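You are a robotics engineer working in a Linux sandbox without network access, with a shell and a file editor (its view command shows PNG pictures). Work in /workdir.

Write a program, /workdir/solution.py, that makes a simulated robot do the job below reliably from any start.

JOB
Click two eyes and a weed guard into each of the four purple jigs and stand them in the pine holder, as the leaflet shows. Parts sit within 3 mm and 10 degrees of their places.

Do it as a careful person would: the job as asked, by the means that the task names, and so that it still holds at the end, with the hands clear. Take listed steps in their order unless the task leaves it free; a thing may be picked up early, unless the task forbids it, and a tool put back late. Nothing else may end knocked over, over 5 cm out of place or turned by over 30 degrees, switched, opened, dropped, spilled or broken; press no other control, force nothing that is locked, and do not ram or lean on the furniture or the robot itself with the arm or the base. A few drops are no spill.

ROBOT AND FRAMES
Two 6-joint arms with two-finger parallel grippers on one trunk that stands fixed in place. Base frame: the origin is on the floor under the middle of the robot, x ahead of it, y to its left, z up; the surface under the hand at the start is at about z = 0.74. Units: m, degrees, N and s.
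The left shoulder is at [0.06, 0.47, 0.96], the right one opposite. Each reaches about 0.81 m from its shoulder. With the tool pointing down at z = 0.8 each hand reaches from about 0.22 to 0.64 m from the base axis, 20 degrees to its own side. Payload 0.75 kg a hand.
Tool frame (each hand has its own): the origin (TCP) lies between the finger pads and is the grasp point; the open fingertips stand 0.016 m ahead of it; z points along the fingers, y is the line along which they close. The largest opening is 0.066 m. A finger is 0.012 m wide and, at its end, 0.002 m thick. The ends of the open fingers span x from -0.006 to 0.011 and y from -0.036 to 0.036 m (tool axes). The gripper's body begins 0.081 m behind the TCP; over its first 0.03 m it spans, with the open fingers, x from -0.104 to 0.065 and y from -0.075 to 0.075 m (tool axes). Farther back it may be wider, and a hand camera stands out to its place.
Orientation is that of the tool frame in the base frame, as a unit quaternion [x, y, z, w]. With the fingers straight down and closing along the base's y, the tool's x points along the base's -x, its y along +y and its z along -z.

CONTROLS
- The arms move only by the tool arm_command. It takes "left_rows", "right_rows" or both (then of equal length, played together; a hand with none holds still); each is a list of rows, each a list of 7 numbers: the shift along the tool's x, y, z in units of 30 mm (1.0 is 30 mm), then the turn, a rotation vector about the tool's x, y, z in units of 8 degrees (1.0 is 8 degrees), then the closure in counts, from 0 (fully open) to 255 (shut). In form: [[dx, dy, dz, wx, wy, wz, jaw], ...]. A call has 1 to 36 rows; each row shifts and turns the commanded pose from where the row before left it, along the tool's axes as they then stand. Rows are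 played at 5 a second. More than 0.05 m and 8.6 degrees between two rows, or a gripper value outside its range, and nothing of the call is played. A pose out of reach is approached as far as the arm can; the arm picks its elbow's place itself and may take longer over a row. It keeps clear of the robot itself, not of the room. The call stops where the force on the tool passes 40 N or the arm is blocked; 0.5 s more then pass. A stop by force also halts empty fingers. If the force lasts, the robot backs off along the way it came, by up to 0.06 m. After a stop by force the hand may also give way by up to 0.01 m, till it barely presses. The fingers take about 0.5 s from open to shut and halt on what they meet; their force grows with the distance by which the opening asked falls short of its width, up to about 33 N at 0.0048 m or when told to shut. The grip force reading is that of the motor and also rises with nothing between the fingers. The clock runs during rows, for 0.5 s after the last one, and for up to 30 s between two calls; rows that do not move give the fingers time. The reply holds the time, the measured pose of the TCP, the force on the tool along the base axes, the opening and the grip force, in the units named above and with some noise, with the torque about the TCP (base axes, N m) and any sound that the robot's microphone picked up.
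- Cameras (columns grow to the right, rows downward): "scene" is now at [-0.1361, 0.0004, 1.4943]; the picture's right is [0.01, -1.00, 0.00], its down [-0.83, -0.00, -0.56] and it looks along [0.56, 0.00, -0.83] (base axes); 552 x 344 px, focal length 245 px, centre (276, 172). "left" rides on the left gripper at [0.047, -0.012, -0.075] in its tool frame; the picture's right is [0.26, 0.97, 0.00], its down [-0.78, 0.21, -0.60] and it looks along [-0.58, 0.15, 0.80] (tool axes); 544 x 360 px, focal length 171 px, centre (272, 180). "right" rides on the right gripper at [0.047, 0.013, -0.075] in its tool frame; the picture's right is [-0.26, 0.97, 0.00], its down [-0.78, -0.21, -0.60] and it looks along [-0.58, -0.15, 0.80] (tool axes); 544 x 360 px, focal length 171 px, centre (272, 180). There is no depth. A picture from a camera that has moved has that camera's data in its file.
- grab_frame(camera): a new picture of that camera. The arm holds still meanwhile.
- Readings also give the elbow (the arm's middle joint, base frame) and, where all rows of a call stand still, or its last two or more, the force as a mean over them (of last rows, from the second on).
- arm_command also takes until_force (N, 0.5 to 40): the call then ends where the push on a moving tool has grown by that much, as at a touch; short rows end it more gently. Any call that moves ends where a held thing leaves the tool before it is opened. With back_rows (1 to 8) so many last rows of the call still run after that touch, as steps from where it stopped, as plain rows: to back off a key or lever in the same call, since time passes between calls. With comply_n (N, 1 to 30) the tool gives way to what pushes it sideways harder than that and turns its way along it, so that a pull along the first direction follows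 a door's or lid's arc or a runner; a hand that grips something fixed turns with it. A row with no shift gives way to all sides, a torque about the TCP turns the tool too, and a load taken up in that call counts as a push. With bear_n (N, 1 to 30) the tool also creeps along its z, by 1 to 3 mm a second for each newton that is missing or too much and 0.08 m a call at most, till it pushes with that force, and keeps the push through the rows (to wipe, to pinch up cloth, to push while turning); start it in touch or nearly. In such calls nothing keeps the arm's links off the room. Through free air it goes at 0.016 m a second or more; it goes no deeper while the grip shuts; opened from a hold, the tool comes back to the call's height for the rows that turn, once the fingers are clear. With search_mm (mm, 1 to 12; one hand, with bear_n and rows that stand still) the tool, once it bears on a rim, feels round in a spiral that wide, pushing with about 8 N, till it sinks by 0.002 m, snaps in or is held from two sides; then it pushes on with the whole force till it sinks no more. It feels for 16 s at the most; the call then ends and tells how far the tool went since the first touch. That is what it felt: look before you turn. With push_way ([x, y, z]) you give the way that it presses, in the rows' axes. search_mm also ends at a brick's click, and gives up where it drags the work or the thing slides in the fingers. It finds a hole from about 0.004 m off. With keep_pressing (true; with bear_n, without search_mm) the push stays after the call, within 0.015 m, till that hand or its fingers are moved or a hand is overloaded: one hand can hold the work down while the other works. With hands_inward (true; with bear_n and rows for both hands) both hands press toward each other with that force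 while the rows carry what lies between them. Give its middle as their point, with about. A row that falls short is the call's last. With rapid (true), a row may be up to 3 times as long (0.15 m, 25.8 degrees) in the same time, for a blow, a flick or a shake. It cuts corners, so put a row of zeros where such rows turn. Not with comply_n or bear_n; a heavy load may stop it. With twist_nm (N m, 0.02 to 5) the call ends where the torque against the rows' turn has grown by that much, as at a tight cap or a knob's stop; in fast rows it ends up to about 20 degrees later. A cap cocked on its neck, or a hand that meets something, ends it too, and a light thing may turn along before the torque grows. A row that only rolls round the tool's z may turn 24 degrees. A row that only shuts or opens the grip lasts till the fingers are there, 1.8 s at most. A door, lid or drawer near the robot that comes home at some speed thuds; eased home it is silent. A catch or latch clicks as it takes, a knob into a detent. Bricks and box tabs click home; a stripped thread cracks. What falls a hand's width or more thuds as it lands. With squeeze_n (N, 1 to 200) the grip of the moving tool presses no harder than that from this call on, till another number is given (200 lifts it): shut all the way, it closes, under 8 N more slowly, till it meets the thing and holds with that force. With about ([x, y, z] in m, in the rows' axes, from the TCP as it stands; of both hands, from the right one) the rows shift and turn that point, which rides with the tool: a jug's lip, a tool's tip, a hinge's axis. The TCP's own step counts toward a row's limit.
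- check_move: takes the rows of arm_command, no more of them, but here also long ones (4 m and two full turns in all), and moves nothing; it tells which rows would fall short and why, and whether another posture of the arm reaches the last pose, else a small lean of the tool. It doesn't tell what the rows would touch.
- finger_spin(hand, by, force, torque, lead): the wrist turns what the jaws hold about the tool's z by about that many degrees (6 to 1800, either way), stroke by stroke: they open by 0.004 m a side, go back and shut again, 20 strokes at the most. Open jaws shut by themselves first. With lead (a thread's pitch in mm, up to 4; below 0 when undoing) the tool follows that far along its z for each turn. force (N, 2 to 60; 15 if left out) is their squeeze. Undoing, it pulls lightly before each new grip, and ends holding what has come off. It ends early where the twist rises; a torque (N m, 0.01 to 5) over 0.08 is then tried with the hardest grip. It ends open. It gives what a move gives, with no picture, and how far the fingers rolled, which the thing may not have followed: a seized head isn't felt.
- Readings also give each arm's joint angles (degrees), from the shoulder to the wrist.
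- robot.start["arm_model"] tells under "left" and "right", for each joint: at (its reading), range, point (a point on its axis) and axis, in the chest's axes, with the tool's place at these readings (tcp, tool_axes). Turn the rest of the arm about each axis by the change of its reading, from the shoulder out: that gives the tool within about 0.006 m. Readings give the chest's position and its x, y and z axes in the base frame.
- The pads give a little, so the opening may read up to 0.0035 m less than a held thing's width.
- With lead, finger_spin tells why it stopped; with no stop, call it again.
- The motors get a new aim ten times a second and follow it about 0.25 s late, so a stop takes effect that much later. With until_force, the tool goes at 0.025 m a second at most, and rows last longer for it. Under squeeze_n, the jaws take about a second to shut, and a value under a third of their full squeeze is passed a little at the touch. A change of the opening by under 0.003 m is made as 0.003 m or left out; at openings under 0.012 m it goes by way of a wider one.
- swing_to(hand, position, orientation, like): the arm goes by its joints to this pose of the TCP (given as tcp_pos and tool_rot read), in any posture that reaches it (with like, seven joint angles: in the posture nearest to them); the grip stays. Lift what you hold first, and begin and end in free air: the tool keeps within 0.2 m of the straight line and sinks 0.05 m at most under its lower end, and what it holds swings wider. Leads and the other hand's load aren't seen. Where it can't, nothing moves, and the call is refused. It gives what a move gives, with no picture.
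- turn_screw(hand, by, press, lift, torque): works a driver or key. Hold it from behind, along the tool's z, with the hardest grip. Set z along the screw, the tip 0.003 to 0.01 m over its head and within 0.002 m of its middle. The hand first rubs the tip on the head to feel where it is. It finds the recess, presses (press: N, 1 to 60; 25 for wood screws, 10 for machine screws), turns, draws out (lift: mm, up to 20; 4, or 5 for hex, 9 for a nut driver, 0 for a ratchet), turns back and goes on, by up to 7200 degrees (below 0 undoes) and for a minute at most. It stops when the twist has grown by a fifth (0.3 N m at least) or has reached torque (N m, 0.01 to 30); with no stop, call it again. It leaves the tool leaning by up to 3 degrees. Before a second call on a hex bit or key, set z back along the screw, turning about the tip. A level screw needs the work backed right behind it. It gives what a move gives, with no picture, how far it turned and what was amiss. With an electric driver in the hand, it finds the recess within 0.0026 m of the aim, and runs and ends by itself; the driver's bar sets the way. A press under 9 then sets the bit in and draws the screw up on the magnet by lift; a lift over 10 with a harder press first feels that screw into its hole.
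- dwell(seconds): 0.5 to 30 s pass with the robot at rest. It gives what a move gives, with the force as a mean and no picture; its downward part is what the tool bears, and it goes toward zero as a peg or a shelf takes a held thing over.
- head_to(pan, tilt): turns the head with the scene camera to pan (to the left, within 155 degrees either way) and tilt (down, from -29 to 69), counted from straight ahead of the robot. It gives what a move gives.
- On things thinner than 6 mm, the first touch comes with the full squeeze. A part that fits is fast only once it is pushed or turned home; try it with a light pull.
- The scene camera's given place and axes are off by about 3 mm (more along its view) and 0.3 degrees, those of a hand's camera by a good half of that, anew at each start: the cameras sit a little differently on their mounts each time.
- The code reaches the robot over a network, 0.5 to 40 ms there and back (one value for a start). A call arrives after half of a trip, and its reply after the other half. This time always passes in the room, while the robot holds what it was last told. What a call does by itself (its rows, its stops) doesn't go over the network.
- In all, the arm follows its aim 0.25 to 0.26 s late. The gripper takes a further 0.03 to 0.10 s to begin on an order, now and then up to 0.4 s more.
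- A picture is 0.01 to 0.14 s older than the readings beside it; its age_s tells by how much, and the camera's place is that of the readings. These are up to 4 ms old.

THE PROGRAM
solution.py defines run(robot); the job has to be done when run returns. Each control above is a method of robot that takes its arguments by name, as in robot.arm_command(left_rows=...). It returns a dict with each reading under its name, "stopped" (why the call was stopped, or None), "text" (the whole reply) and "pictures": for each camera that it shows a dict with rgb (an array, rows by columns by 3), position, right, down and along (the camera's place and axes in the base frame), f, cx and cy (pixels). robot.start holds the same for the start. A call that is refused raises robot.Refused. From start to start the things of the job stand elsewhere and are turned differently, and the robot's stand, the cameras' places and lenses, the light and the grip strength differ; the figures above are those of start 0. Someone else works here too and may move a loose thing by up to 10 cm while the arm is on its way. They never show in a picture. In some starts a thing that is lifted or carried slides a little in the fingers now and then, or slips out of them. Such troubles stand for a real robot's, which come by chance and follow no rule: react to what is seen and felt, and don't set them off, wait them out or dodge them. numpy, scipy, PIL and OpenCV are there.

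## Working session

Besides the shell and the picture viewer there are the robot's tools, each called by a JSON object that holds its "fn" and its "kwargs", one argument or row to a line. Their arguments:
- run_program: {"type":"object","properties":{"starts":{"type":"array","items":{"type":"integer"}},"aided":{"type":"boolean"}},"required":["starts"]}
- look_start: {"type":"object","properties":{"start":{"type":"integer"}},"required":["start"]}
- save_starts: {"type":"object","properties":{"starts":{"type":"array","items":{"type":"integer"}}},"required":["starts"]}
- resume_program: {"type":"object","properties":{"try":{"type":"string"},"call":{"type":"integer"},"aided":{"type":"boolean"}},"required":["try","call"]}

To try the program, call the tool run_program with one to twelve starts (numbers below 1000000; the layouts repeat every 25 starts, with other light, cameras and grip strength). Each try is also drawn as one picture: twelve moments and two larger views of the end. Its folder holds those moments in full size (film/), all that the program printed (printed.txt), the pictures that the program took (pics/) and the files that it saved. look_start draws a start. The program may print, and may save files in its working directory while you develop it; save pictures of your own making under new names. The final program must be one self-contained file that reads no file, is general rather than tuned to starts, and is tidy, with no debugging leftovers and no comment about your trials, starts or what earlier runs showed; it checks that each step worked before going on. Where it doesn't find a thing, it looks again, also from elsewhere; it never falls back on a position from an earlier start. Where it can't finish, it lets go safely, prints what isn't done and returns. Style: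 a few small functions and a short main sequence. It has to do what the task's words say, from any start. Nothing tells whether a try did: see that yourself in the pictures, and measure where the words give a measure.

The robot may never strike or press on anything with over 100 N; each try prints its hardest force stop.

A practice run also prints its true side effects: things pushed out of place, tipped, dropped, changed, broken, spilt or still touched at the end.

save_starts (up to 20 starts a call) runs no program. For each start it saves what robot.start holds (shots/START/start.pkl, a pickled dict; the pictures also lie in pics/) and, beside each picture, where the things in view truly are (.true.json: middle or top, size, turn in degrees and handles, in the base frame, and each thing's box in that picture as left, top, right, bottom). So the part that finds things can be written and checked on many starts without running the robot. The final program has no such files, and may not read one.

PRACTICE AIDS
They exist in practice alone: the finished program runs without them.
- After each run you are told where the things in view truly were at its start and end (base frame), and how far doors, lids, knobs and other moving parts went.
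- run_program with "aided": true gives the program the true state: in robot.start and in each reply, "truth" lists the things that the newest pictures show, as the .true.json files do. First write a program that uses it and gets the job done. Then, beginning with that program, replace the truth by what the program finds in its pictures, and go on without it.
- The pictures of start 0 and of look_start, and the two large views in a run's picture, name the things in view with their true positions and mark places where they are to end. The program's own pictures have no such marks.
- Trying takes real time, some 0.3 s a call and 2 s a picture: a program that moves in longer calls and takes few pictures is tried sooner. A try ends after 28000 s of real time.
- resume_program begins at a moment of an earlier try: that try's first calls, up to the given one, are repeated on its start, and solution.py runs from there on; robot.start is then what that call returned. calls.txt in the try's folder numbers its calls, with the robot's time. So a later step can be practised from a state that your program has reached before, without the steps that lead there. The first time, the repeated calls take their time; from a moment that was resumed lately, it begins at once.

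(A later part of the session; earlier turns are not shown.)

```bash
cd /workdir; ls; wc -l src/*.py; cat src/g_skills.py
```

```text
arm.py
build.py
bun.py
dev.py
e1.py
ed.py
ex.py
fake.py
jm.py
lay2.py
lg.py
mk.py
mont.py
old
pics
plt.py
pp.py
runs
sh.py
shots
sm.py
solution.py
src
start0
stray.py
t1.py
t2.py
t3.py
t4.py
t5.py
tail.py
trk.py
vis.py
  100 src/a_geo.py
  180 src/b_arm.py
  120 src/c_shapes.py
  184 src/d_vis.py
   44 src/e_survey.py
   91 src/f_rig.py
  481 src/g_skills.py
   82 src/z_main.py
 1282 total
# ---------------------------------------------------------------- grips and sight

Grip = namedtuple("Grip", "name pose opening width")
STAND_OFF, HOVER = 70, 45


def grasp(point, way, camera_side, depth):
    """The tool pose that points along way and has point between its pads, depth past the TCP."""
    return pose(np.multiply(point, MM)) @ facing(way, camera_side) @ shift(-PAD_X, 0, -depth)


def head_grip(free, lean=0, swing=0):
    """By the top and bottom of the head, from the side that leaves this eye's cheek free."""
    T = spin(X, lean) @ spin(Z, swing) @ grasp([-1.5, 0, 0], SEATS[free][:3, 2], -X, 9.5 + abs(lean) / 10)
    return Grip(free, T, 38 - abs(lean) / 4, 22.3 + abs(lean) / 20)


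def guard_grip(frame, around, lean, depth=11):
    """Across a guard, leaning from its axis toward the camera's side."""
    return Grip("guard", frame @ spin(Z, around) @ shift(z=19) @ spin(Y, lean) @ grasp([0, 0, 0], -Z, X, depth), 18, 4.5)


def rim_grip(around):
    """By an eye's rim, from the side of its dome."""
    return Grip("rim", spin(Z, around) @ grasp([0, 0, 0], -Z, X, FINGERTIP + 0.5), 24, 11.5)


def neck_grip(roll, lean=12, depth=9.5, opening=24):
    """Across the neck, from below if not rolled about it, leaning toward the hook."""
    T = shift(26.5, 0, -2.9) @ spin(X, roll) @ spin(Y, -lean) @ grasp([0, 0, 0], Z, -X, depth)
    return Grip("neck", T, opening, 7)


def cheek_grip(fitted, lean, side):
    """By both cheeks or their eyes, from above and leaning toward the nose."""
    left, right = (14.7 if eye in fitted else 9.4 for eye in EYES)
    T = spin(Y, -lean) @ grasp([0, (left - right) / 2, 0], -Z, side * X, 11)
    return Grip("cheeks", T, left + right + 12, left + right - 0.5)


def clear_of(grip, obstacles):
    """How far the open hand stays from balls in the jig's frame on its way to a grip."""
    tools = np.array([grip.pose @ shift(z=-back) for back in (0, 15, 30, 50)])
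    return distance(balls(tools, hand_balls(grip.opening)), obstacles)


def go_together(a, b):
    """Whether the two hands can hold a jig in these grips at once."""
    return all(clear_of(one, balls(other.pose, hand_balls(other.width))) > 0.003
               for one, other in ((a, b), (b, a)))


GUARD_GRIPS = [grip for around in range(0, 360, 10) for lean in range(-45, 121, 5)
                  for grip in [guard_grip(SEATS["guard"], around, lean)]
                  if clear_of(grip, balls(pose(), JIG_BALLS[2:])) > 0.001]


class Load:
    """A thing in a hand, with its pose in the tool's frame."""

    def __init__(self, name, grip, in_hand, fitted):
        self.name, self.grip, self.fitted = name, grip, fitted
        self.pose = in_hand

    @property
    def shape(self):
        return shape_of(self.name, self.fitted)

    @property
    def balls(self):
        if self.name == "jig":
            return DONE_BALLS if "guard" in self.fitted else JIG_BALLS
        return GUARD_BALLS if self.name == "guard" else np.array([[0, 0, 0, 7]])

    def inspect(self, view):
        """Follow the thing in the fingers; it may have slid."""
        doubt = {"jig": (2, 4), "eye": ([1.5, 0.3, 0.1], 2), "guard": ([1.5, 0.3, 0.8], 1)}[self.name]
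        seen = view.track(self.shape, self.pose, *doubt)
        if seen.score < 0.62:
            wider = view.regain(self.shape, self.pose, np.array([PAD_X, 0, 10]) * MM)
            note("regain", seen.score, wider.score, np.round(off(self.pose, wider.pose), 1))
            seen = wider if wider.score > seen.score + 0.12 else seen
        if seen.score > max(0.4, view.score(self.shape, self.pose) + 0.04):
            self.pose = seen.pose


class Target:
    """A thing that one hand watches and moves toward; its pose is as that arm reckons."""

    def __init__(self, arm, shape, guesses):
        self.arm, self.shape, arm.engaged = arm, shape, True
        self.find(guesses)

    def look(self):
        view, load = self.arm.look(), self.arm.load
        if load:
            load.inspect(view)
            view.screens += [view.silhouette(part) for part in placed(load.pose, load.shape, "screen")]
        self.view, self.seen_from = view, self.arm.tool
        return view

    def find(self, guesses):
        seen = self.look().search(self.shape, [inv(self.arm.tool) @ guess for guess in guesses])
        if seen.score < 0.45:
            raise Trouble("a thing is not where it was expected")
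        self.anchor(seen)

    def anchor(self, seen):
        self.pose, self.best_score = self.arm.tool @ seen.pose, seen.score
        self.axes = self.pose[:3, :3]

    def update(self):
        """Look again. Close views tell little of the thing's turn, so the first is trusted for that."""
        mm, degrees = off(self.seen_from, self.arm.tool)
        last, prior = inv(self.arm.tool) @ [self.pose, pose(self.pose[:3, 3], self.axes)]
        seen = self.look().track(self.shape, last, 0.8 + 0.08 * mm + 0.1 * degrees, 1, prior=prior)
        self.pose = self.arm.tool @ seen.pose
        if seen.score < 0.85 * self.best_score:
            wider = self.view.track(self.shape, seen.pose, 20, 6, (14, 10, 7, 5, 3, 2, 2))
            if wider.score > max(0.45, seen.score + 0.1):
                self.anchor(wider)
            elif seen.score < 0.4:
                self.find([self.pose])

    @property
    def in_hand(self):
        return self.arm.load.pose if self.arm.load else pose()

    def error(self, goal):
        """Where the hand, or its load if it has one, is from a pose in the thing's frame."""
        return gap(pose(), inv(self.pose @ goal) @ self.arm.tool @ self.in_hand)

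    def align(self, goal, within, tries=6):
        """Bring the hand, or its load, to a pose in the thing's frame; z matters least."""
        for _ in range(tries):
            wanted = self.pose @ goal
            if norm(self.error(goal)[3:]) < rad(1):
                wanted[:3, :3] = (self.arm.tool @ self.in_hand)[:3, :3]
            self.arm.settle(wanted @ inv(self.in_hand), max(within, 0.8), 2)
            self.update()
            error = self.error(goal)
            mm = norm(error[:3] * [1, 1, 0.5]) / MM
            note("align", (error[:3] / MM).round(1), np.degrees(error[3:]).round(1))
            if mm < within and norm(error[3:]) < rad(1.5 + within):
                break
        if mm > 1.5 + 2 * within:
            raise Trouble("the hand does not get to its mark")


def nearby(T, arm):
    """Guesses around a pose: nearer to the hand's camera and farther, and turned as it sees them."""
    way = unit(T[:3, 3] - (arm.tool @ arm.mount)[:3, 3])
    return [step(T, np.r_[way * mm * MM, way * rad(degrees)]) for mm in (0, -14, 14) for degrees in (0, -7, 7)]


def cheapest(costs, check):
    """The index of the lowest finite cost that passes the check."""
    for index in np.argsort(costs)[:500]:
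        if np.isfinite(costs[index]) and check(index):
            return index
    raise Trouble("no posture reaches there")


# ---------------------------------------------------------------- picking up

def go_over(rig, arm, tools, costs):
    """Travel to a stand-off for the handiest of several tool poses; returns its index."""
    near, far = arm.joints(tools), arm.joints(tools @ shift(z=-STAND_OFF))

    def free(i):
        return min(rig.room(arm.body(far[i], arm.load)), rig.room(balls(tools[i], GRIPPER))) > 0.005

    best = cheapest(costs + strain(near) + strain(far), free)
    rig.travel(arm, far[best])
    return best


def go_look(rig, arm, place, away=100, unlike=None):
    """Bring the hand's camera over a place, if asked from another side than a line of sight."""
    ways = Rotation.from_quat(rig.dice.normal(size=(20000, 4))).as_matrix()
    tools = pose(place, ways) @ shift(-30, 0, STAND_OFF - away)
    sights = unit(place - (tools @ shift(z=-STAND_OFF) @ arm.mount)[:, :3, 3])
    costs = 3 * (1 + sights[:, 2])
    if unlike is not None:
        costs += 6 * np.maximum(rad(45) - np.arccos(sights @ unlike), 0)
    go_over(rig, arm, tools, costs)


def go_over_grips(rig, arm, thing, options):
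    """The same for pairs of a grip on a thing and a cost; opens the fingers and returns the grip."""
    grips, costs = zip(*options)
    tools = thing @ np.array([grip.pose for grip in grips])
    grip = grips[go_over(rig, arm, tools, costs + 2 * (1 + tools[:, 2, 2]) + np.abs(tools[:, 2, 1]))]
    arm.grip(grip.opening)
    return grip


def close_on(target, grip, name, fitted=None):
    """Close in on a thing along the fingers and grip it."""
    arm = target.arm
    for back in (40, 14):
        target.align(grip.pose @ shift(z=-back), back / 7)
    target.align(grip.pose, 0.8)
    in_hand = inv(arm.tool) @ target.pose
    arm.grip(0)
    arm.observe(0.005)
    note("width", arm.opening)
    if abs(arm.opening - grip.width) > 2:
        let_go(arm, grip)
        raise Trouble(f"the grip on the {name} failed")
    centred = shift(y=-(in_hand @ grip.pose @ shift(PAD_X, 0, 10))[1, 3] / MM) @ in_hand
    arm.load = Load(name, grip, centred, fitted)


def let_go(arm, grip, back=STAND_OFF):
    arm.load, arm.engaged = None, True
    arm.grip(grip.opening)
    arm.observe(0.01)
    arm.move(arm.tool @ shift(z=-20), pace=8)
    arm.move(arm.tool @ shift(z=20 - back))
    arm.engaged = False


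def lift(arm):
    arm.move(shift(z=12) @ arm.tool, pace=4)
    arm.move(shift(z=50) @ arm.tool)
    arm.engaged = False
    arm.load.inspect(arm.look())


def pick_up(rig, arm, place, name, resting, options, fitted=None):
    """Find a loose thing that rests near a place in one of these attitudes, and grip it."""
    go_look(rig, arm, place)
    guesses = [pose(place) @ spin(Z, yaw) @ T for T in resting for yaw in range(0, 360, 15)]
    target = Target(arm, shape_of(name, fitted), guesses)
    grip = go_over_grips(rig, arm, target.pose, options)
    target.find(nearby(target.pose, arm))
    close_on(target, grip, name, fitted)


def fetch_jig(rig):
    """Lift the jig that was left lying, or else the nearest new one."""
    rig.survey()
    fitted, near = rig.dropped or (set(), [0, 0.3, 0.76])
    if not rig.lying:
        raise Trouble("no loose jig is in sight")
    place = min(rig.lying, key=lambda place: norm(place - near))
    to_left, to_right = (norm((place - arm.shoulder)[:2]) for arm in rig.arms)
    arm = rig.left if to_left < max(0.62, to_right - 0.06) else rig.right
    if "guard" in fitted:
        options = [(grip, 0) for grip in GUARD_GRIPS]
    elif arm is rig.right:
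        options = [(neck_grip(roll, lean, 12, 17), 0) for roll in range(0, 360, 10) for lean in range(-10, 41, 10)]
    else:
        options = [(head_grip(eye, lean, swing), abs(lean) / 15 + abs(swing) / 30) for eye in EYES
                   for lean in range(-15, 16, 5) for swing in range(-30, 31, 10)]
        options += [(cheek_grip(fitted, lean, side), 0) for lean in range(-20, 41, 10) for side in (1, -1)]
    put_back(rig, arm)
    pick_up(rig, arm, place, "jig", [spin(X, -90), spin(X, 90), pose()], options, fitted)
    rig.dropped = None
    lift(arm)


def watch_spot(rig, arm, spot):
    return Target(arm, placed(inv(spot), board_shape(rig.stock)), nearby(rig.board @ spot, arm))


def fetch_part(rig, arm, name):
    key = min(rig.stock[name])
    spot = SPOTS[name][key]
    if name == "guard":
        options = [(guard_grip(pose(), 180 + yaw, lean), abs(yaw) / 200 + lean / 60)
                   for yaw in range(-45, 46, 15) for lean in (20, 30, 45)]
    else:
        options = [(rim_grip(yaw), cost) for yaw, cost in ((180, 0), (0, 1))]
    grip = go_over_grips(rig, arm, rig.board @ spot, options)
    close_on(watch_spot(rig, arm, spot), grip, name)
    rig.stock[name].remove(key)
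    lift(arm)


def put_back(rig, arm):
    """Free a hand of its eye or guard, if it has one, by setting that into a hole of the board."""
    part = arm.load
    if part is None:
        return
    key = max(set(range(len(SPOTS[part.name]))) - rig.stock[part.name])
    spot = SPOTS[part.name][key]
    turns = spin(Z, np.arange(0, 360, 15))
    tools = rig.board @ spot @ turns @ inv(part.pose)
    turned = turns[go_over(rig, arm, tools, 3 * (1 + tools[:, 2, 2]))]
    target = watch_spot(rig, arm, spot)
    for height, within in ((25, 3), (STEM + 3, 0.6)):
        target.align(shift(z=height) @ turned, within)
    arm.move(target.pose @ shift(z=-1) @ turned @ inv(part.pose), pace=2)
    rig.stock[part.name].add(key)
    let_go(arm, part.grip)


# ---------------------------------------------------------------- work with both hands

TRIES = np.array([[0, 0], [-1.2, 0], [1.2, 0], [0, -1.1], [0, 1.1], [-2.4, 0], [2.4, 0],
                  [-1.3, -1.1], [1.3, 1.1], [1.3, -1.1], [-1.3, 1.1]])
SIGHT_BIAS = {"eye": (-0.7, 0), "guard": (-0.3, -0.4)}


def meet(rig, worker, goal):
    """Present the held jig so that the other hand can come to goal, a tool pose on the jig."""
    holder, count = rig.other(worker), 30000
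    jig = holder.load
    middle = np.array([rig.holder[0, 3] - 0.04, 0, 0.88])
    places = middle + rig.dice.uniform([-0.06, -0.12, 0], [0.06, 0.12, 0.14], (count, 3))
    poses = pose(places, Rotation.from_quat(rig.dice.normal(size=(count, 4))).as_matrix())
    tools = {holder: poses @ inv(jig.pose), worker: poses @ goal}
    near = {arm: arm.joints(T) for arm, T in tools.items()}
    far = {arm: arm.joints(T @ shift(z=-STAND_OFF)) for arm, T in tools.items()}
    looks_up = (tools[worker] @ worker.mount)[:, 2, 2]
    costs = (sum(strain(near[arm]) + strain(far[arm]) + 0.05 * norm(near[arm] - arm.q, axis=1) for arm in tools)
             + 3 * np.maximum(looks_up + 0.5, 0) + 3 * norm(places - middle, axis=1)
             + 6 * np.maximum(rad(65) - near[worker][:, 2], 0))

    def free(i):
        return all(rig.room(arm.body(np.array([near[arm][i], far[arm][i]]), arm.load)) > 0.03 for arm in tools)

    best = cheapest(costs, free)
    rig.travel(holder, near[holder][best])
    jig.inspect(holder.look())
    rig.travel(worker, far[worker][best], together=True)
    shape = jig.shape + placed(inv(jig.pose), fingers(holder.opening), "screen")
    return Target(worker, shape, nearby(holder.tool @ jig.pose, worker))


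def take_over(rig, taker, grip):
    """The other hand passes the jig to this one."""
    giver = rig.other(taker)
    put_back(rig, taker)
    taker.grip(grip.opening)
    close_on(meet(rig, taker, grip.pose), grip, "jig", giver.load.fitted)
    let_go(giver, giver.load.grip)
    taker.observe(0.01)
    taker.engaged = False
    taker.load.inspect(taker.look())


def push(rig, arm, seat, height, target, goal):
    """Push a part along its stem from this height over its seat; True once it has clicked.

    The hand with the jig gives way and turns under the push, so the part is turned along with it.
    """
    holder, part = rig.other(arm), arm.load
    start, relative = arm.tool @ part.pose, inv(holder.measured) @ arm.measured
    way, twist = -start[:3, 2], np.zeros(3)

    def apart():
        return (holder.measured @ holder.load.pose @ seat - arm.measured @ part.pose)[:3, 3] @ way / MM

    def go(depth, **how):
        arm.move(step(start, np.r_[way * depth * MM, twist]) @ inv(part.pose), **how)

    first, rig.heard = apart(), ""
    for depth in height + np.r_[-3:13:3, 16:72:4]:
        go(depth, pace=2, pressing=True)
        left = height + apart() - first
        force = norm(rig.readings[arm.name + "_ft_force"])
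        note("push", depth, left, force, rig.heard)
        note("probe", *probe(target, goal, depth - height, left))
        if "snap" in rig.heard:
            go(height - left + 1, pace=4, pressing=True)
            holder.observe(0.02)
            return True
        if force > 35 or (depth > height + 2 and left > (3.2 if part.name == "guard" else 2.2)):
            break
        twist += 0.8 * gap(arm.measured, holder.measured @ relative)[3:] * (depth > height + 2)
    twist = np.zeros(3)
    go(-2, pace=4)
    holder.observe(0.02)
    return False


def fit(rig, arm, place):
    """Click the part in this hand into the jig in the other hand; feel around if it misses."""
    jig, seat = rig.other(arm).load, SEATS[place]
    if place == "guard":
        seat = seat @ spin(Z, -155 * np.sign(inv(jig.pose)[1, 3]))
    camera = (inv(arm.load.pose) @ arm.mount)[:3, 3]
    across = inv(facing(Z, camera))
    target = meet(rig, arm, seat @ across @ inv(arm.load.pose))
    for height in (40, 20):
        target.align(seat @ shift(z=height) @ across, height / 10)
    for x, y in TRIES + SIGHT_BIAS[arm.load.name]:
        target.align(seat @ shift(x, y, STEM + 3) @ across, 0.7)
        if push(rig, arm, seat, target.error(seat @ across)[2] / MM, target, seat @ across):
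            jig.fitted.add(place)
            return let_go(arm, arm.load.grip)
    raise Trouble(f"the {place} does not click in")


# ---------------------------------------------------------------- standing a jig in the holder

def plan_berth(rig, arm, berth, earlier):
    """The cost of the handiest grip with which this arm fills a berth after earlier ones, and that grip."""
    grips, place = np.array([grip.pose for grip in GUARD_GRIPS]), rig.holder @ BERTHS[berth]
    tools, outward = place @ grips, unit((place[:3, 3] - arm.shoulder) * [1, 1, 0])
    postures = arm.joints(np.stack([tools, shift(z=HOVER) @ tools, tools @ shift(z=-STAND_OFF)], 1))
    at_worst = arm.joints(step(place, np.r_[0.008 * outward, rad(4) * np.cross(Z, outward)]) @ grips)
    head_hidden = np.clip(grips[:, :3, 0] @ SEATS["guard"][:3, 2] + 0.3, 0, 0.4)
    low_view = np.clip(0.5 + (tools @ arm.mount)[:, 2, 2], 0, 1)
    costs = (strain(postures).mean(1) + 10 * np.maximum(at_worst[:, 1] - rad(63), 0) + head_hidden
             + 0.3 * (1 + tools[:, 2, 2]) + 0.7 * low_view + rig.dice.uniform(0, 0.1, len(tools)))
    neighbours = [balls(rig.holder @ BERTHS[k], DONE_BALLS) for k in earlier]
    best = cheapest(costs, lambda i: rig.room(arm.body(postures[i], None), *neighbours) > 0.008)
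    return costs[best], GUARD_GRIPS[best]


def plan_standing(rig):
    """The grip, the arm and the berth for the next jig, such that the later ones get in as well."""
    free = set(range(len(BERTHS))) - set(rig.standing)

    @cache
    def fill(berth, earlier):
        options = [(100, None, None)]
        for arm in rig.arms:
            with suppress(Trouble):
                options.append((*plan_berth(rig, arm, berth, earlier), arm))
        return min(options, key=lambda option: option[0])

    order = min(permutations(free), key=lambda order: sum(
        fill(berth, frozenset(order[:k]))[0] ** 2 * (1 + 0.1 * k) for k, berth in enumerate(order)))
    _, grip, arm = fill(order[0], frozenset())
    if grip is None:
        raise Trouble("no free pocket is within reach")
    return grip, arm, order[0]


def watch_berth(rig, arm, berth, jig):
    shape = HOLDER + [part for k in rig.standing for part in placed(BERTHS[k], jig, "screen")]
    return Target(arm, placed(inv(BERTHS[berth]), shape), nearby(rig.holder @ BERTHS[berth], arm))


def check_berth(rig, arm, berth):
    """Fix head and shank of a jig from two sides. One that does not sit right counts as loose again."""
    shape, place = jig_shape(SEATS), rig.holder @ BERTHS[berth]
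    marks = np.array([[0, 0, 0], [54, 0, -3]]) * MM
    across, pull, sight, scores = 0.02 * np.eye(3), 0, None, []
    for _ in range(2):
        go_look(rig, arm, apply(place, marks).mean(0), unlike=sight)
        target = watch_berth(rig, arm, berth, shape)
        wanted = inv(arm.tool) @ target.pose
        seen = target.view.track(shape, wanted, 3, 6)
        if seen.score < 0.65:
            seen = target.view.regain(shape, wanted, wanted[:3, 3])
        found = apply(inv(wanted) @ seen.pose, marks)
        rays = unit(found - (inv(wanted) @ arm.mount)[:3, 3])
        blind = np.eye(3) - rays[:, :, None] * rays[:, None]
        across, pull = across + blind, pull + blind @ (found - marks)[..., None]
        sight = place[:3, :3] @ unit(rays.sum(0))
        scores.append(seen.score)
        note("view", seen.score, target.best_score, sight.round(2))
    note("stands", (solve(across, pull)[..., 0] / MM).round(1).ravel())
    rig.unchecked, arm.engaged = None, False
    if min(scores) < 0.45 or norm(solve(across, pull), axis=1).max() > 3.5 * MM:
        rig.standing.remove(berth)
        rig.dropped = set(SEATS), place[:3, 3]
        raise Trouble("the jig does not stand right")


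def stand(rig, arm, berth):
    """Set the held jig into a berth."""
    jig, place = arm.load, rig.holder @ BERTHS[berth]
    rig.travel(arm, arm.joints(shift(z=HOVER) @ place @ inv(jig.pose)))
    target = watch_berth(rig, arm, berth, jig.shape)
    target.align(shift(z=24), 3)
    target.align(shift(z=9), 0.7)
    arm.move(target.pose @ shift(z=-1.5) @ inv(jig.pose), pace=2)
    target.update()
    note("down", (target.error(pose())[:3] / MM).round(1))
    rig.plan, rig.unchecked = None, (arm, berth)
    rig.standing.append(berth)
    let_go(arm, jig.grip, HOVER + 5)
```

```bash
cd /workdir; cat src/a_geo.py src/b_arm.py src/f_rig.py src/z_main.py tail.py mk.py
```

```text
"""Clicks two eyes and a weed guard into each of four jigs and stands them in the holder.

The left hand holds a jig in the air while the right hand presses the parts in. The arms are
soft and read their pose only roughly, so every approach is steered by the hand's own camera.
Poses are 4x4 matrices in metres; shapes and grips are written in millimetres.
"""
from collections import namedtuple
from contextlib import suppress
from functools import cache
from itertools import permutations

import cv2
import numpy as np
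from numpy.linalg import inv, norm, solve
from scipy.spatial.distance import cdist
from scipy.spatial.transform import Rotation

MM = 1e-3
X, Y, Z = np.eye(3)
rad = np.radians


class Trouble(Exception):
    """A step did not work."""


# ---------------------------------------------------------------- geometry

def unit(v):
    return v / (norm(v, axis=-1, keepdims=True) + 1e-12)


def turn(axis, angle):
    """Rotation matrices about an axis, for one angle or an array of them."""
    K, angle = np.cross(np.eye(3), axis), np.asarray(angle)[..., None, None]
    return np.eye(3) + np.sin(angle) * K + (1 - np.cos(angle)) * K @ K


def pose(place=(0, 0, 0), axes=np.eye(3)):
    place = np.asarray(place, float)
    T = np.zeros(np.broadcast_shapes(place.shape[:-1], axes.shape[:-2]) + (4, 4))
    T[..., :3, :3], T[..., :3, 3], T[..., 3, 3] = axes, place, 1
    return T


def shift(x=0, y=0, z=0):
    return pose(np.array([x, y, z]) * MM)


def spin(axis, degrees):
    return pose(axes=turn(axis, rad(degrees)))


def facing(z, x):
    """The orientation with this z axis whose x axis is as near as possible to x."""
    z = unit(z)
    y = unit(np.cross(z, x))
    return pose(axes=np.stack([np.cross(y, z), y, z], -1))


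def apply(T, points):
    return points @ np.swapaxes(T[..., :3, :3], -1, -2) + T[..., None, :3, 3]


def gap(A, B):
    """Shift and rotation vector that lead from pose A to pose B."""
    twist = Rotation.from_matrix(B[..., :3, :3] @ A[:3, :3].T).as_rotvec()
    return np.concatenate([B[..., :3, 3] - A[:3, 3], twist], -1)


def step(A, d):
    return pose(A[:3, 3] + d[..., :3], Rotation.from_rotvec(d[..., 3:]).as_matrix() @ A[:3, :3])


def line(A, B, metres, degrees):
    """Evenly spaced poses from A (left out) to B, no farther apart than given."""
    d = gap(A, B)
    count = int(max(norm(d[:3]) / metres, norm(d[3:]) / rad(degrees))) + 1
    return step(A, np.outer(np.arange(1, count + 1) / count, d))


def off(A, B):
    """How far two poses are apart, in millimetres and degrees."""
    d = gap(A, B)
    return norm(d[:3]) / MM, np.degrees(norm(d[3:]))


def balls(T, table):
    """Rows of x, y, z and radius in millimetres, placed at T, in metres."""
    centres = apply(T, table[:, :3] * MM)
    radii = np.broadcast_to(table[:, 3:] * MM, centres.shape[:-1] + (1,))
    return np.concatenate([centres, radii], -1)


def distance(a, b):
    """The least gap between two sets of balls."""
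    a, b = a.reshape(-1, 4), b.reshape(-1, 4)
    return (cdist(a[:, :3], b[:, :3]) - a[:, 3:] - b[:, 3]).min(initial=1.0)


# ---------------------------------------------------------------- arms

UPPER_ARM, FOREARM, HAND = np.array([0.05955, 0, 0.3]), 0.3, 0.1997
FLANGE = np.array([[0, 0, 1], [0, 1, 0], [-1, 0, 0]])
HARD_LIMITS = rad([[-120, -100, 12, -174, 5, -174], [120, 69, 175, 174, 120, 174]])
EASY_LIMITS = rad([[-100, -60, 24, -162, 10, -162], [100, 68, 145, 162, 104, 162]])
REST = rad([0, -5, 100, 0, 75, 0])
GRIPPER = np.array([[x, y, -99, 19] for x in (-12, 10) for y in (-60, -30, 0, 30, 60)]
                   + [[-82, 0, -105, 31], [-48, 0, -115, 25], [50, 0, -90, 21],
                      [0, 0, -135, 38], [0, 0, -170, 33], [0, 0, -205, 40]])
FINGER_BALLS = np.array([[3, 2, 9, 6], [2, 6, -8, 12], [0, 14, -30, 19], [0, 18, -60, 24]])
READING_NOISE = np.diag(np.repeat([2e-4, rad(0.2)], 3) ** 2)
FRICTION_NOISE = np.diag(np.tile(rad([0.03, 0.2, 0.1, 0.05, 0.05, 0.05]), 2) ** 2)
STOP_NOISE = np.diag(rad([0.08, 0.1, 0.1, 0.15, 0.15, 0.15]) ** 2)


def hand_balls(opening):
    finger = FINGER_BALLS + [0, opening / 2, 0, 0]
    return np.vstack([GRIPPER, finger, finger * [1, -1, 1, 1]])


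def strain(q):
    """A cost that grows toward the joints' limits and the end of the reach, and is infinite beyond."""
    room = np.minimum(q - EASY_LIMITS[0], EASY_LIMITS[1] - q)
    cost = np.exp(-np.abs(room) / rad(18)).sum(-1) + 12 * np.maximum(q[..., 1] - rad(58), 0)
    return np.where((room > 0).all(-1), cost, np.inf)


class Arm:
    """One arm: its kinematics, and moves that make up for sag and joint friction.

    A Kalman filter follows the joints and, for each joint and direction, the further lead
    that the command needs over them.
    """

    def __init__(self, rig, name):
        self.rig, self.name = rig, name
        self.shoulder = np.array([0.06, 0.47 if name == "left" else -0.47, 0.96])
        self.jaw, self.load, self.engaged = 0.0, None, False
        self.mount = calibrate(rig.robot.start["pictures"][name], self.measured, self.opening)
        self.take_hold()

    def take_hold(self):
        """Command the present pose outright, so that later rows start from a known aim."""
        q = self.joints(self.measured)
        self.aim = q + self.sag(q)[0]
        T = self.links(self.aim)[2]
        self.rig.call("swing_to", hand=self.name, position=T[:3, 3].tolist(),
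                      orientation=Rotation.from_matrix(T[:3, :3]).as_quat().tolist(),
                      like=self.rig.readings[self.name + "_joint angles"])
        self.q, self.lead = self.joints(self.measured), np.zeros((2, 6))
        self.spread = np.eye(18) * 1e-3 ** 2
        self.spread[6:, 6:] = FRICTION_NOISE

    @property
    def measured(self):
        read = self.rig.readings
        return pose(read[self.name + "_tcp_pos"],
                    Rotation.from_quat(read[self.name + "_tool_rot"]).as_matrix())

    @property
    def opening(self):
        return self.rig.readings[self.name + "_width"] / MM

    @property
    def has_lost_load(self):
        return self.load is not None and self.opening < self.load.grip.width / 2

    @property
    def tool(self):
        return self.links(self.q)[2]

    def links(self, q):
        """Elbow, wrist and tool pose at joint angles q."""
        q = np.moveaxis(q, -1, 0)
        elbow = self.shoulder + turn(Z, q[0]) @ turn(Y, q[1]) @ UPPER_ARM
        forearm = turn(Z, q[0]) @ turn(Y, q[1] + q[2] - np.pi / 2)
        wrist = elbow + FOREARM * forearm[..., 0]
        axes = forearm @ turn(X, q[3]) @ turn(Y, q[4]) @ turn(X, q[5]) @ FLANGE
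        return elbow, wrist, pose(wrist + HAND * axes[..., 2], axes)

    def joints(self, T):
        """Joint angles for tool poses; the elbow comes out straight where they are too far."""
        w = T[..., :3, 3] - HAND * T[..., :3, 2] - self.shoulder
        upper, bend = norm(UPPER_ARM), np.arctan2(UPPER_ARM[0], UPPER_ARM[2])
        span = np.clip(norm(w, axis=-1), 0.05, upper + FOREARM - 1e-9)
        rise = np.arccos((upper ** 2 + span ** 2 - FOREARM ** 2) / (2 * upper * span))
        fold = np.arccos((span ** 2 - upper ** 2 - FOREARM ** 2) / (2 * upper * FOREARM))
        yaw = np.arctan2(w[..., 1], w[..., 0])
        lean = np.arctan2(norm(w[..., :2], axis=-1), w[..., 2]) - rise
        M = turn(Y, np.pi / 2 - lean - fold) @ turn(Z, -yaw) @ T[..., :3, :3] @ FLANGE.T
        return np.stack([yaw, lean - bend, fold + bend, np.arctan2(M[..., 1, 0], -M[..., 2, 0]),
                         np.arccos(np.clip(M[..., 0, 0], -1, 1)),
                         np.arctan2(M[..., 0, 1], M[..., 0, 2])], -1)

    def jacobian(self, q):
        return gap(self.links(q)[2], self.links(q + 1e-6 * np.eye(6))[2]).T / 1e-6

    def body(self, q, load):
        """Balls that enclose the arm, and what it carries, at joint angles q."""
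        elbow, wrist, tool = self.links(q)
        forearm = np.linspace(elbow, wrist, 7, axis=-2)
        pieces = [np.insert(forearm, 3, 0.035, -1), balls(tool, hand_balls(self.opening))]
        return np.concatenate(pieces + ([balls(tool @ load.pose, load.balls)] if load else []), -2)

    def sag(self, q):
        """How far the command must lie above the joints, and how far ahead to move them."""
        axes, J = self.links(q)[2][:3, :3], self.jacobian(q)
        at_wrist = J[2] - HAND * np.cross(J[3:].T, axes[:, 2])[:, 2]
        sag = (J[2] * [0, 0.65, 0.75, 2.14, 1, 0] + at_wrist * [0, 2, 0.31, 0, 0, 0]
               - np.cross(J[3:].T, axes[:, 0])[:, 2] * [0, 0, 0, 0.06, 0.16, 0.09])
        sag[1] -= 0.27 * np.sin(q[1] + 0.19)
        return rad(sag), rad([0.16, 0.45 + 1.5 * abs(at_wrist[1]), 0.39, 0.13, 0.23, 0.14])

    def observe(self, looseness=0.0):
        self.spread[:6, :6] += looseness ** 2 * np.eye(6)
        H = np.hstack([self.jacobian(self.q), np.zeros((6, 12))])
        gain = self.spread @ H.T @ inv(H @ self.spread @ H.T + READING_NOISE)
        change = gain @ gap(self.tool, self.measured)
        self.q, self.lead = self.q + change[:6], self.lead + change[6:].reshape(2, 6)
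        self.spread -= gain @ H @ self.spread

    def play(self, aims):
        rows, last = [], self.links(self.aim)[2]
        for aim in self.links(np.array(aims))[2]:
            for T in line(last, aim, 0.045, 8):
                d = gap(pose(), inv(last) @ T)
                rows.append([*(d[:3] / 0.03).tolist(), *(d[3:] / rad(8)).tolist(), self.jaw])
                last = T
        for first in range(0, len(rows), 36):
            reply = self.rig.call("arm_command", **{self.name + "_rows": rows[first:first + 36]})
            if reply["stopped"]:
                for arm in self.rig.arms:
                    arm.take_hold()
                raise Trouble(f"the {self.name} arm was stopped: {reply['stopped']}")
        self.aim = aims[-1]
        if any(arm.has_lost_load for arm in self.rig.arms):
            raise Trouble("a thing has slipped out of the fingers")

    def follow(self, path, pressing=False):
        """Go through joint angles. While pressing, q stays the intended posture."""
        aims, way = [], np.zeros(6)
        for before, q in zip([self.q, *path], path):
            way = np.where(np.abs(q - before) > rad(0.015), np.sign(q - before), way)
            sag, friction = self.sag(q)
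            slack = q + sag + self.lead.mean(0)
            aims.append(slack + way * (friction + (self.lead[0] - self.lead[1]) / 2))
        self.play(aims + [aims[-1]] * 2 + ([] if pressing else [slack]))
        self.spread[6:, 6:] += FRICTION_NOISE * min(1, 0.02 + np.abs(q - self.q).max())
        self.q, F = q, np.eye(18)
        for j in np.flatnonzero(way):
            F[j, j], F[j, j + (6 if way[j] > 0 else 12)] = 0, -1
        self.spread = F @ self.spread @ F.T
        self.spread[:6, :6] += STOP_NOISE
        if not pressing:
            self.observe()

    def move(self, T, pace=20, pressing=False):
        """Go straight to a tool pose, at pace millimetres a row."""
        path = self.joints(line(self.tool, T, pace * MM, 6))
        jumps = np.abs(np.diff(np.vstack([self.q, path]), axis=0)).max() > 1
        if jumps or (path < HARD_LIMITS[0]).any() or (path > HARD_LIMITS[1]).any():
            raise Trouble(f"the {self.name} arm cannot reach that far")
        self.follow(path, pressing)

    def settle(self, T, within, tries=3):
        for _ in range(tries):
            self.move(T)
            if off(self.tool, T)[0] < within:
                break

    def grip(self, opening):
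        self.jaw = float(np.clip(255 * (1 - opening / 66), 0, 255))
        self.play([self.aim] * 4)

    def look(self):
        picture = self.rig.call("grab_frame", camera=self.name)["pictures"][self.name]
        return View(picture, self.mount, fingers(self.opening))


# ---------------------------------------------------------------- the workplace

CLEARANCE = 0.025
BASES = np.array([[0.06, y, 0.9, 0.11] for y in (-0.47, 0.47)])


class Rig:
    """The robot, and what is known of the things on the table."""

    def __init__(self, robot):
        self.robot, self.readings, self.heard = robot, dict(robot.start), ""
        self.holder = self.board = None
        self.stock = {name: set(range(len(spots))) for name, spots in SPOTS.items()}
        self.standing, self.lying = [], []
        self.plan = self.unchecked = self.dropped = None
        self.dice = np.random.default_rng(0)
        self.arms = self.left, self.right = Arm(self, "left"), Arm(self, "right")

    def call(self, control, **arguments):
        reply = getattr(self.robot, control)(**arguments)
        self.readings.update(reply)
        self.heard += "".join(row for row in reply["text"].splitlines() if row.startswith("heard"))
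        return reply

    @property
    def jig_hand(self):
        return next((arm for arm in self.arms if arm.load and arm.load.name == "jig"), None)

    def other(self, arm):
        return self.right if arm is self.left else self.left

    def overview(self):
        for arm in self.arms:
            self.park(arm)
        picture = self.call("grab_frame", camera="scene")["pictures"]["scene"]
        return View(picture, camera_pose(picture))

    def survey(self):
        view = self.overview()
        holder, board = match_plan(view, HOLDER_PLAN, 0.758), match_plan(view, BOARD_PLAN, 0.75)
        if min(holder.score, board.score) < 0.45:
            raise Trouble("the holder or the parts board is not in sight")
        self.holder, self.board = holder.pose, board.pose
        self.holder[2, 3], self.board[2, 3] = HOLDER_HEIGHT, BOARD_HEIGHT
        taken = np.reshape([(self.holder @ BERTHS[k])[:3, 3] for k in self.standing], (-1, 3))
        self.lying = [place for place in purple_spots(view, 0.768)
                      if (norm(taken - place, axis=1) > 0.028).all()]

    def room(self, body, *others):
        """How far balls stay from the table, the things on it, the leaflet behind and others."""
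        x, _, z, r = body.reshape(-1, 4).T
        obstacles, back = [BASES, *others], 1.0
        if self.holder is not None:
            obstacles += [balls(self.board @ SPOTS["guard"][k], GUARD_BALLS) for k in self.stock["guard"]]
            obstacles += [balls(self.holder @ BERTHS[k], DONE_BALLS) for k in self.standing]
            back = max(apply(self.holder, HOLDER[0].cloud)[:, 0].max(), self.board[0, 3] + 0.13)
        heights = np.minimum(z - np.where(x - r < 0.2, 0.84, 0.765), 0.59 * (z - 0.74) + 0.81 * (back - x))
        return min((heights - r).min(), distance(body, np.vstack(obstacles)))

    def route(self, arm, goal):
        """A free path through joint space, or None."""
        other = self.other(arm)
        obstacle = other.body(other.q, other.load)
        ends = np.array([arm.q, goal])
        need = min(CLEARANCE, self.room(arm.body(ends, arm.load), obstacle) - 0.004)
        drawn_in = [ends + share * (REST - ends) * [1, 1, 1, 0, 0, 0] for share in (0.2, 0.4, 0.7, 1)]
        random = [ends + self.dice.normal(size=(2, 6)) * rad(size) for size in range(8, 68) for _ in range(3)]
        for vias in [[]] + drawn_in + random:
            stops = [arm.q, *np.clip(np.reshape(vias, (-1, 6)), *EASY_LIMITS), goal]
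            path = np.vstack([np.linspace(a, b, int(norm((b - a) * [2, 2, 2, 1, 1, 1]) / rad(7)) + 2)[1:]
                              for a, b in zip(stops, stops[1:])])
            if self.room(arm.body(path, arm.load), obstacle) > need:
                return path
        return None

    def travel(self, arm, goal, together=False):
        """Go to joint angles. The other arm makes way, unless the two are to work together."""
        other = self.other(arm)
        crowded = distance(arm.body(goal, arm.load), other.body(other.q, other.load)) < 0.03
        path = self.route(arm, goal) if together or not crowded else None
        if path is None and not together:
            self.park(other)
            path = self.route(arm, goal)
        if path is None:
            raise Trouble(f"there is no free way for the {arm.name} arm")
        arm.engaged = False
        arm.follow(path)

    def park(self, arm):
        if np.abs(arm.q - REST).max() > rad(3):
            self.travel(arm, REST, together=True)
# ---------------------------------------------------------------- the job

MOST_STEPS, MOST_TROUBLES = 120, 12


def pass_toward(rig, arm, grip):
    """Pass the jig to the other hand, as the next step to this arm having it in this grip."""
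    giver = rig.jig_hand
    jig = giver.load
    between = [neck_grip(roll) for roll in (35, -35, 0)] + [head_grip(eye) for eye in EYES]
    if "guard" in jig.fitted:
        between.insert(3, guard_grip(SEATS["guard"], -np.copysign(155, inv(jig.pose)[1, 3]), 20))
    for count in (1, 3) if giver is arm else (0, 2):
        for way in permutations(between, count):
            chain = [jig.grip, *way, grip]
            if all(map(go_together, chain, chain[1:])):
                return take_over(rig, rig.other(giver), chain[1])
    raise Trouble("the jig cannot be passed on")


def assemble(rig, jig):
    """Take the next step toward the eyes and then the guard being in the jig."""
    missing = [place for place in SEATS if place not in jig.fitted]
    place = jig.grip.name if jig.grip.name in missing else missing[0]
    sides = EYES if place == "guard" else [place]
    if rig.jig_hand is not rig.left or jig.grip.name not in sides:
        pass_toward(rig, rig.left, head_grip(sides[-1]))
    elif rig.right.load is None:
        fetch_part(rig, rig.right, place.split()[-1])
    else:
        fit(rig, rig.right, place)


def advance(rig):
    """Take the next step of the job."""
    hand = rig.jig_hand
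    if rig.unchecked:
        check_berth(rig, *rig.unchecked)
    elif hand is None:
        fetch_jig(rig)
    elif len(hand.load.fitted) < len(SEATS):
        assemble(rig, hand.load)
    else:
        grip, arm, berth = rig.plan = rig.plan or plan_standing(rig)
        if hand is arm and hand.load.grip is grip:
            stand(rig, arm, berth)
        else:
            pass_toward(rig, arm, grip)


def recover(rig):
    """Get the hands free after a step that failed, and look at the table anew."""
    rig.plan = None
    for arm in rig.arms:
        if arm.has_lost_load:
            note("LOST", arm.name, arm.load.name)
            if arm.load.name == "jig":
                rig.dropped = arm.load.fitted, arm.tool[:3, 3]
            arm.load = None
    for arm in rig.arms:
        if arm.engaged:
            arm.engaged = False
            arm.move(shift(z=HOVER) @ arm.tool if arm is rig.jig_hand else arm.tool @ shift(z=-50), pace=8)
    rig.survey()


def run(robot):
    rig, troubles, upset = Rig(robot), 0, False
    for _ in range(MOST_STEPS):
        if troubles == MOST_TROUBLES or (len(rig.standing) == len(BERTHS) and not rig.unchecked):
            break
        try:
            if upset:
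                recover(rig)
            upset = False
            advance(rig)
        except (Trouble, robot.Refused) as trouble:
            print("Trying again:", trouble)
            troubles, upset = troubles + 1, True
    for arm in rig.arms:
        rig.park(arm)
    print(len(rig.standing), "jigs stand in the holder")

# ======== development logging ========
import pickle as _pk, traceback as _tb
np.set_printoptions(linewidth=220,suppress=True,precision=1)
_LOG=[]; _CL={}; _ST=dict(n=0,depth=0,last=None,tag='',rig=None)
def note(*a): _LOG.append(dict(kind='note',n=_ST['n'],tag=_ST['tag'],text=' '.join('%.2f'%x if isinstance(x,float) else str(x) for x in a)))
def _pack(parts):
    out=[]
    for p in parts:
        k=hash(p.cloud.round(5).tobytes()); _CL.setdefault(k,p.cloud.astype(np.float32)); out.append((k,p.tint,p.role))
    return out
def _call(self,control,**kw):
    r=_call0(self,control,**kw); _ST['n']+=1; _ST['rig']=self
    e=dict(kind='call',n=_ST['n'],control=control,tag=_ST['tag'],r={k:v for k,v in r.items() if k not in('pictures','text')},extra=[x for x in r['text'].splitlines() if not x.startswith(('left','right','chest','time','head '))])
    if control=='grab_frame': _ST['last']=(_ST['n'],kw['camera']); e['pic']={k:v for k,v in r['pictures'][kw['camera']].items() if k!='rgb'}
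    _LOG.append(e); return r
_call0=Rig.call; Rig.call=_call
def _wrapv(name):
    f=getattr(View,name)
    def g(self,parts,T,*a,**k):
        _ST['depth']+=1
        try: s=f(self,parts,T,*a,**k)
        finally: _ST['depth']-=1
        if not _ST['depth']:
            rig=_ST['rig']; h=_ST['last'][1]
            _LOG.append(dict(kind=name,n=_ST['last'][0],hand=h,tag=_ST['tag'],mount=self.mount,screens=[(None,x[1].astype(np.float32),x[2],x[3]) for x in self.screens],parts=_pack(parts),T0=T,T=s.pose,score=s.score,args=a,kw=k,tool=getattr(rig,h).tool if h!='scene' else None,fn=_tb.extract_stack(limit=2)[0].name))
        return s
    setattr(View,name,g)
_wrapv('track'); _wrapv('search')
def _wrapf(name):
    f=globals()[name]
    def g(*a,**k):
        old=_ST['tag']; _ST['tag']=name+':'+','.join(x if isinstance(x,str) else x.name for x in a if isinstance(x,(str,Arm))); n0=_ST['n']; note('begin')
        try: return f(*a,**k)
        except Exception as e: note('EXC',repr(e)); print('EXC in',_ST['tag'],_ST['n'],repr(e)[:150]); raise
        finally: _ST['tag']=old
    globals()[name]=g
for _n in ('fetch_jig','fetch_part','take_over','fit','stand','check_berth','put_back'):
    if _n in globals(): _wrapf(_n)
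_run0=run
def run(robot):
    try: _run0(robot)
    except Exception: print(_tb.format_exc()[-700:])
    finally: _pk.dump((_LOG,_CL),open('log.pkl','wb')); print('calls',_ST['n'])
def probe(target,goal,over,left):
    if not 2<over<4 or left>2.5: return ()
    import copy
    t=copy.copy(target); keep=t.arm.load.pose; t.arm.load.inspect=lambda v:None
    v=t.look(); del t.arm.load.inspect
    s=v.track(t.shape,inv(t.arm.tool)@t.pose,4,1,(8,6,5,4,3,2,2))
    return (s.score,(gap(pose(),inv(s.pose@goal)@keep)[:3]/MM).round(1))
import glob,sys
s=''.join(open(f).read() for f in sorted(glob.glob('/workdir/src/[a-y]_*.py')))
main=open(sys.argv[1] if len(sys.argv)>1 and sys.argv[1]!='final' else '/workdir/src/z_main.py').read()
if 'final' in sys.argv:
    import re
    s=re.sub(r'^ *note\(.*\n','',s+main,flags=re.M)
else: s+=main+open('/workdir/tail.py').read()
compile(s,'solution.py','exec'); open('/workdir/solution.py','w').write(s); print(len(s.splitlines()),'lines')
```

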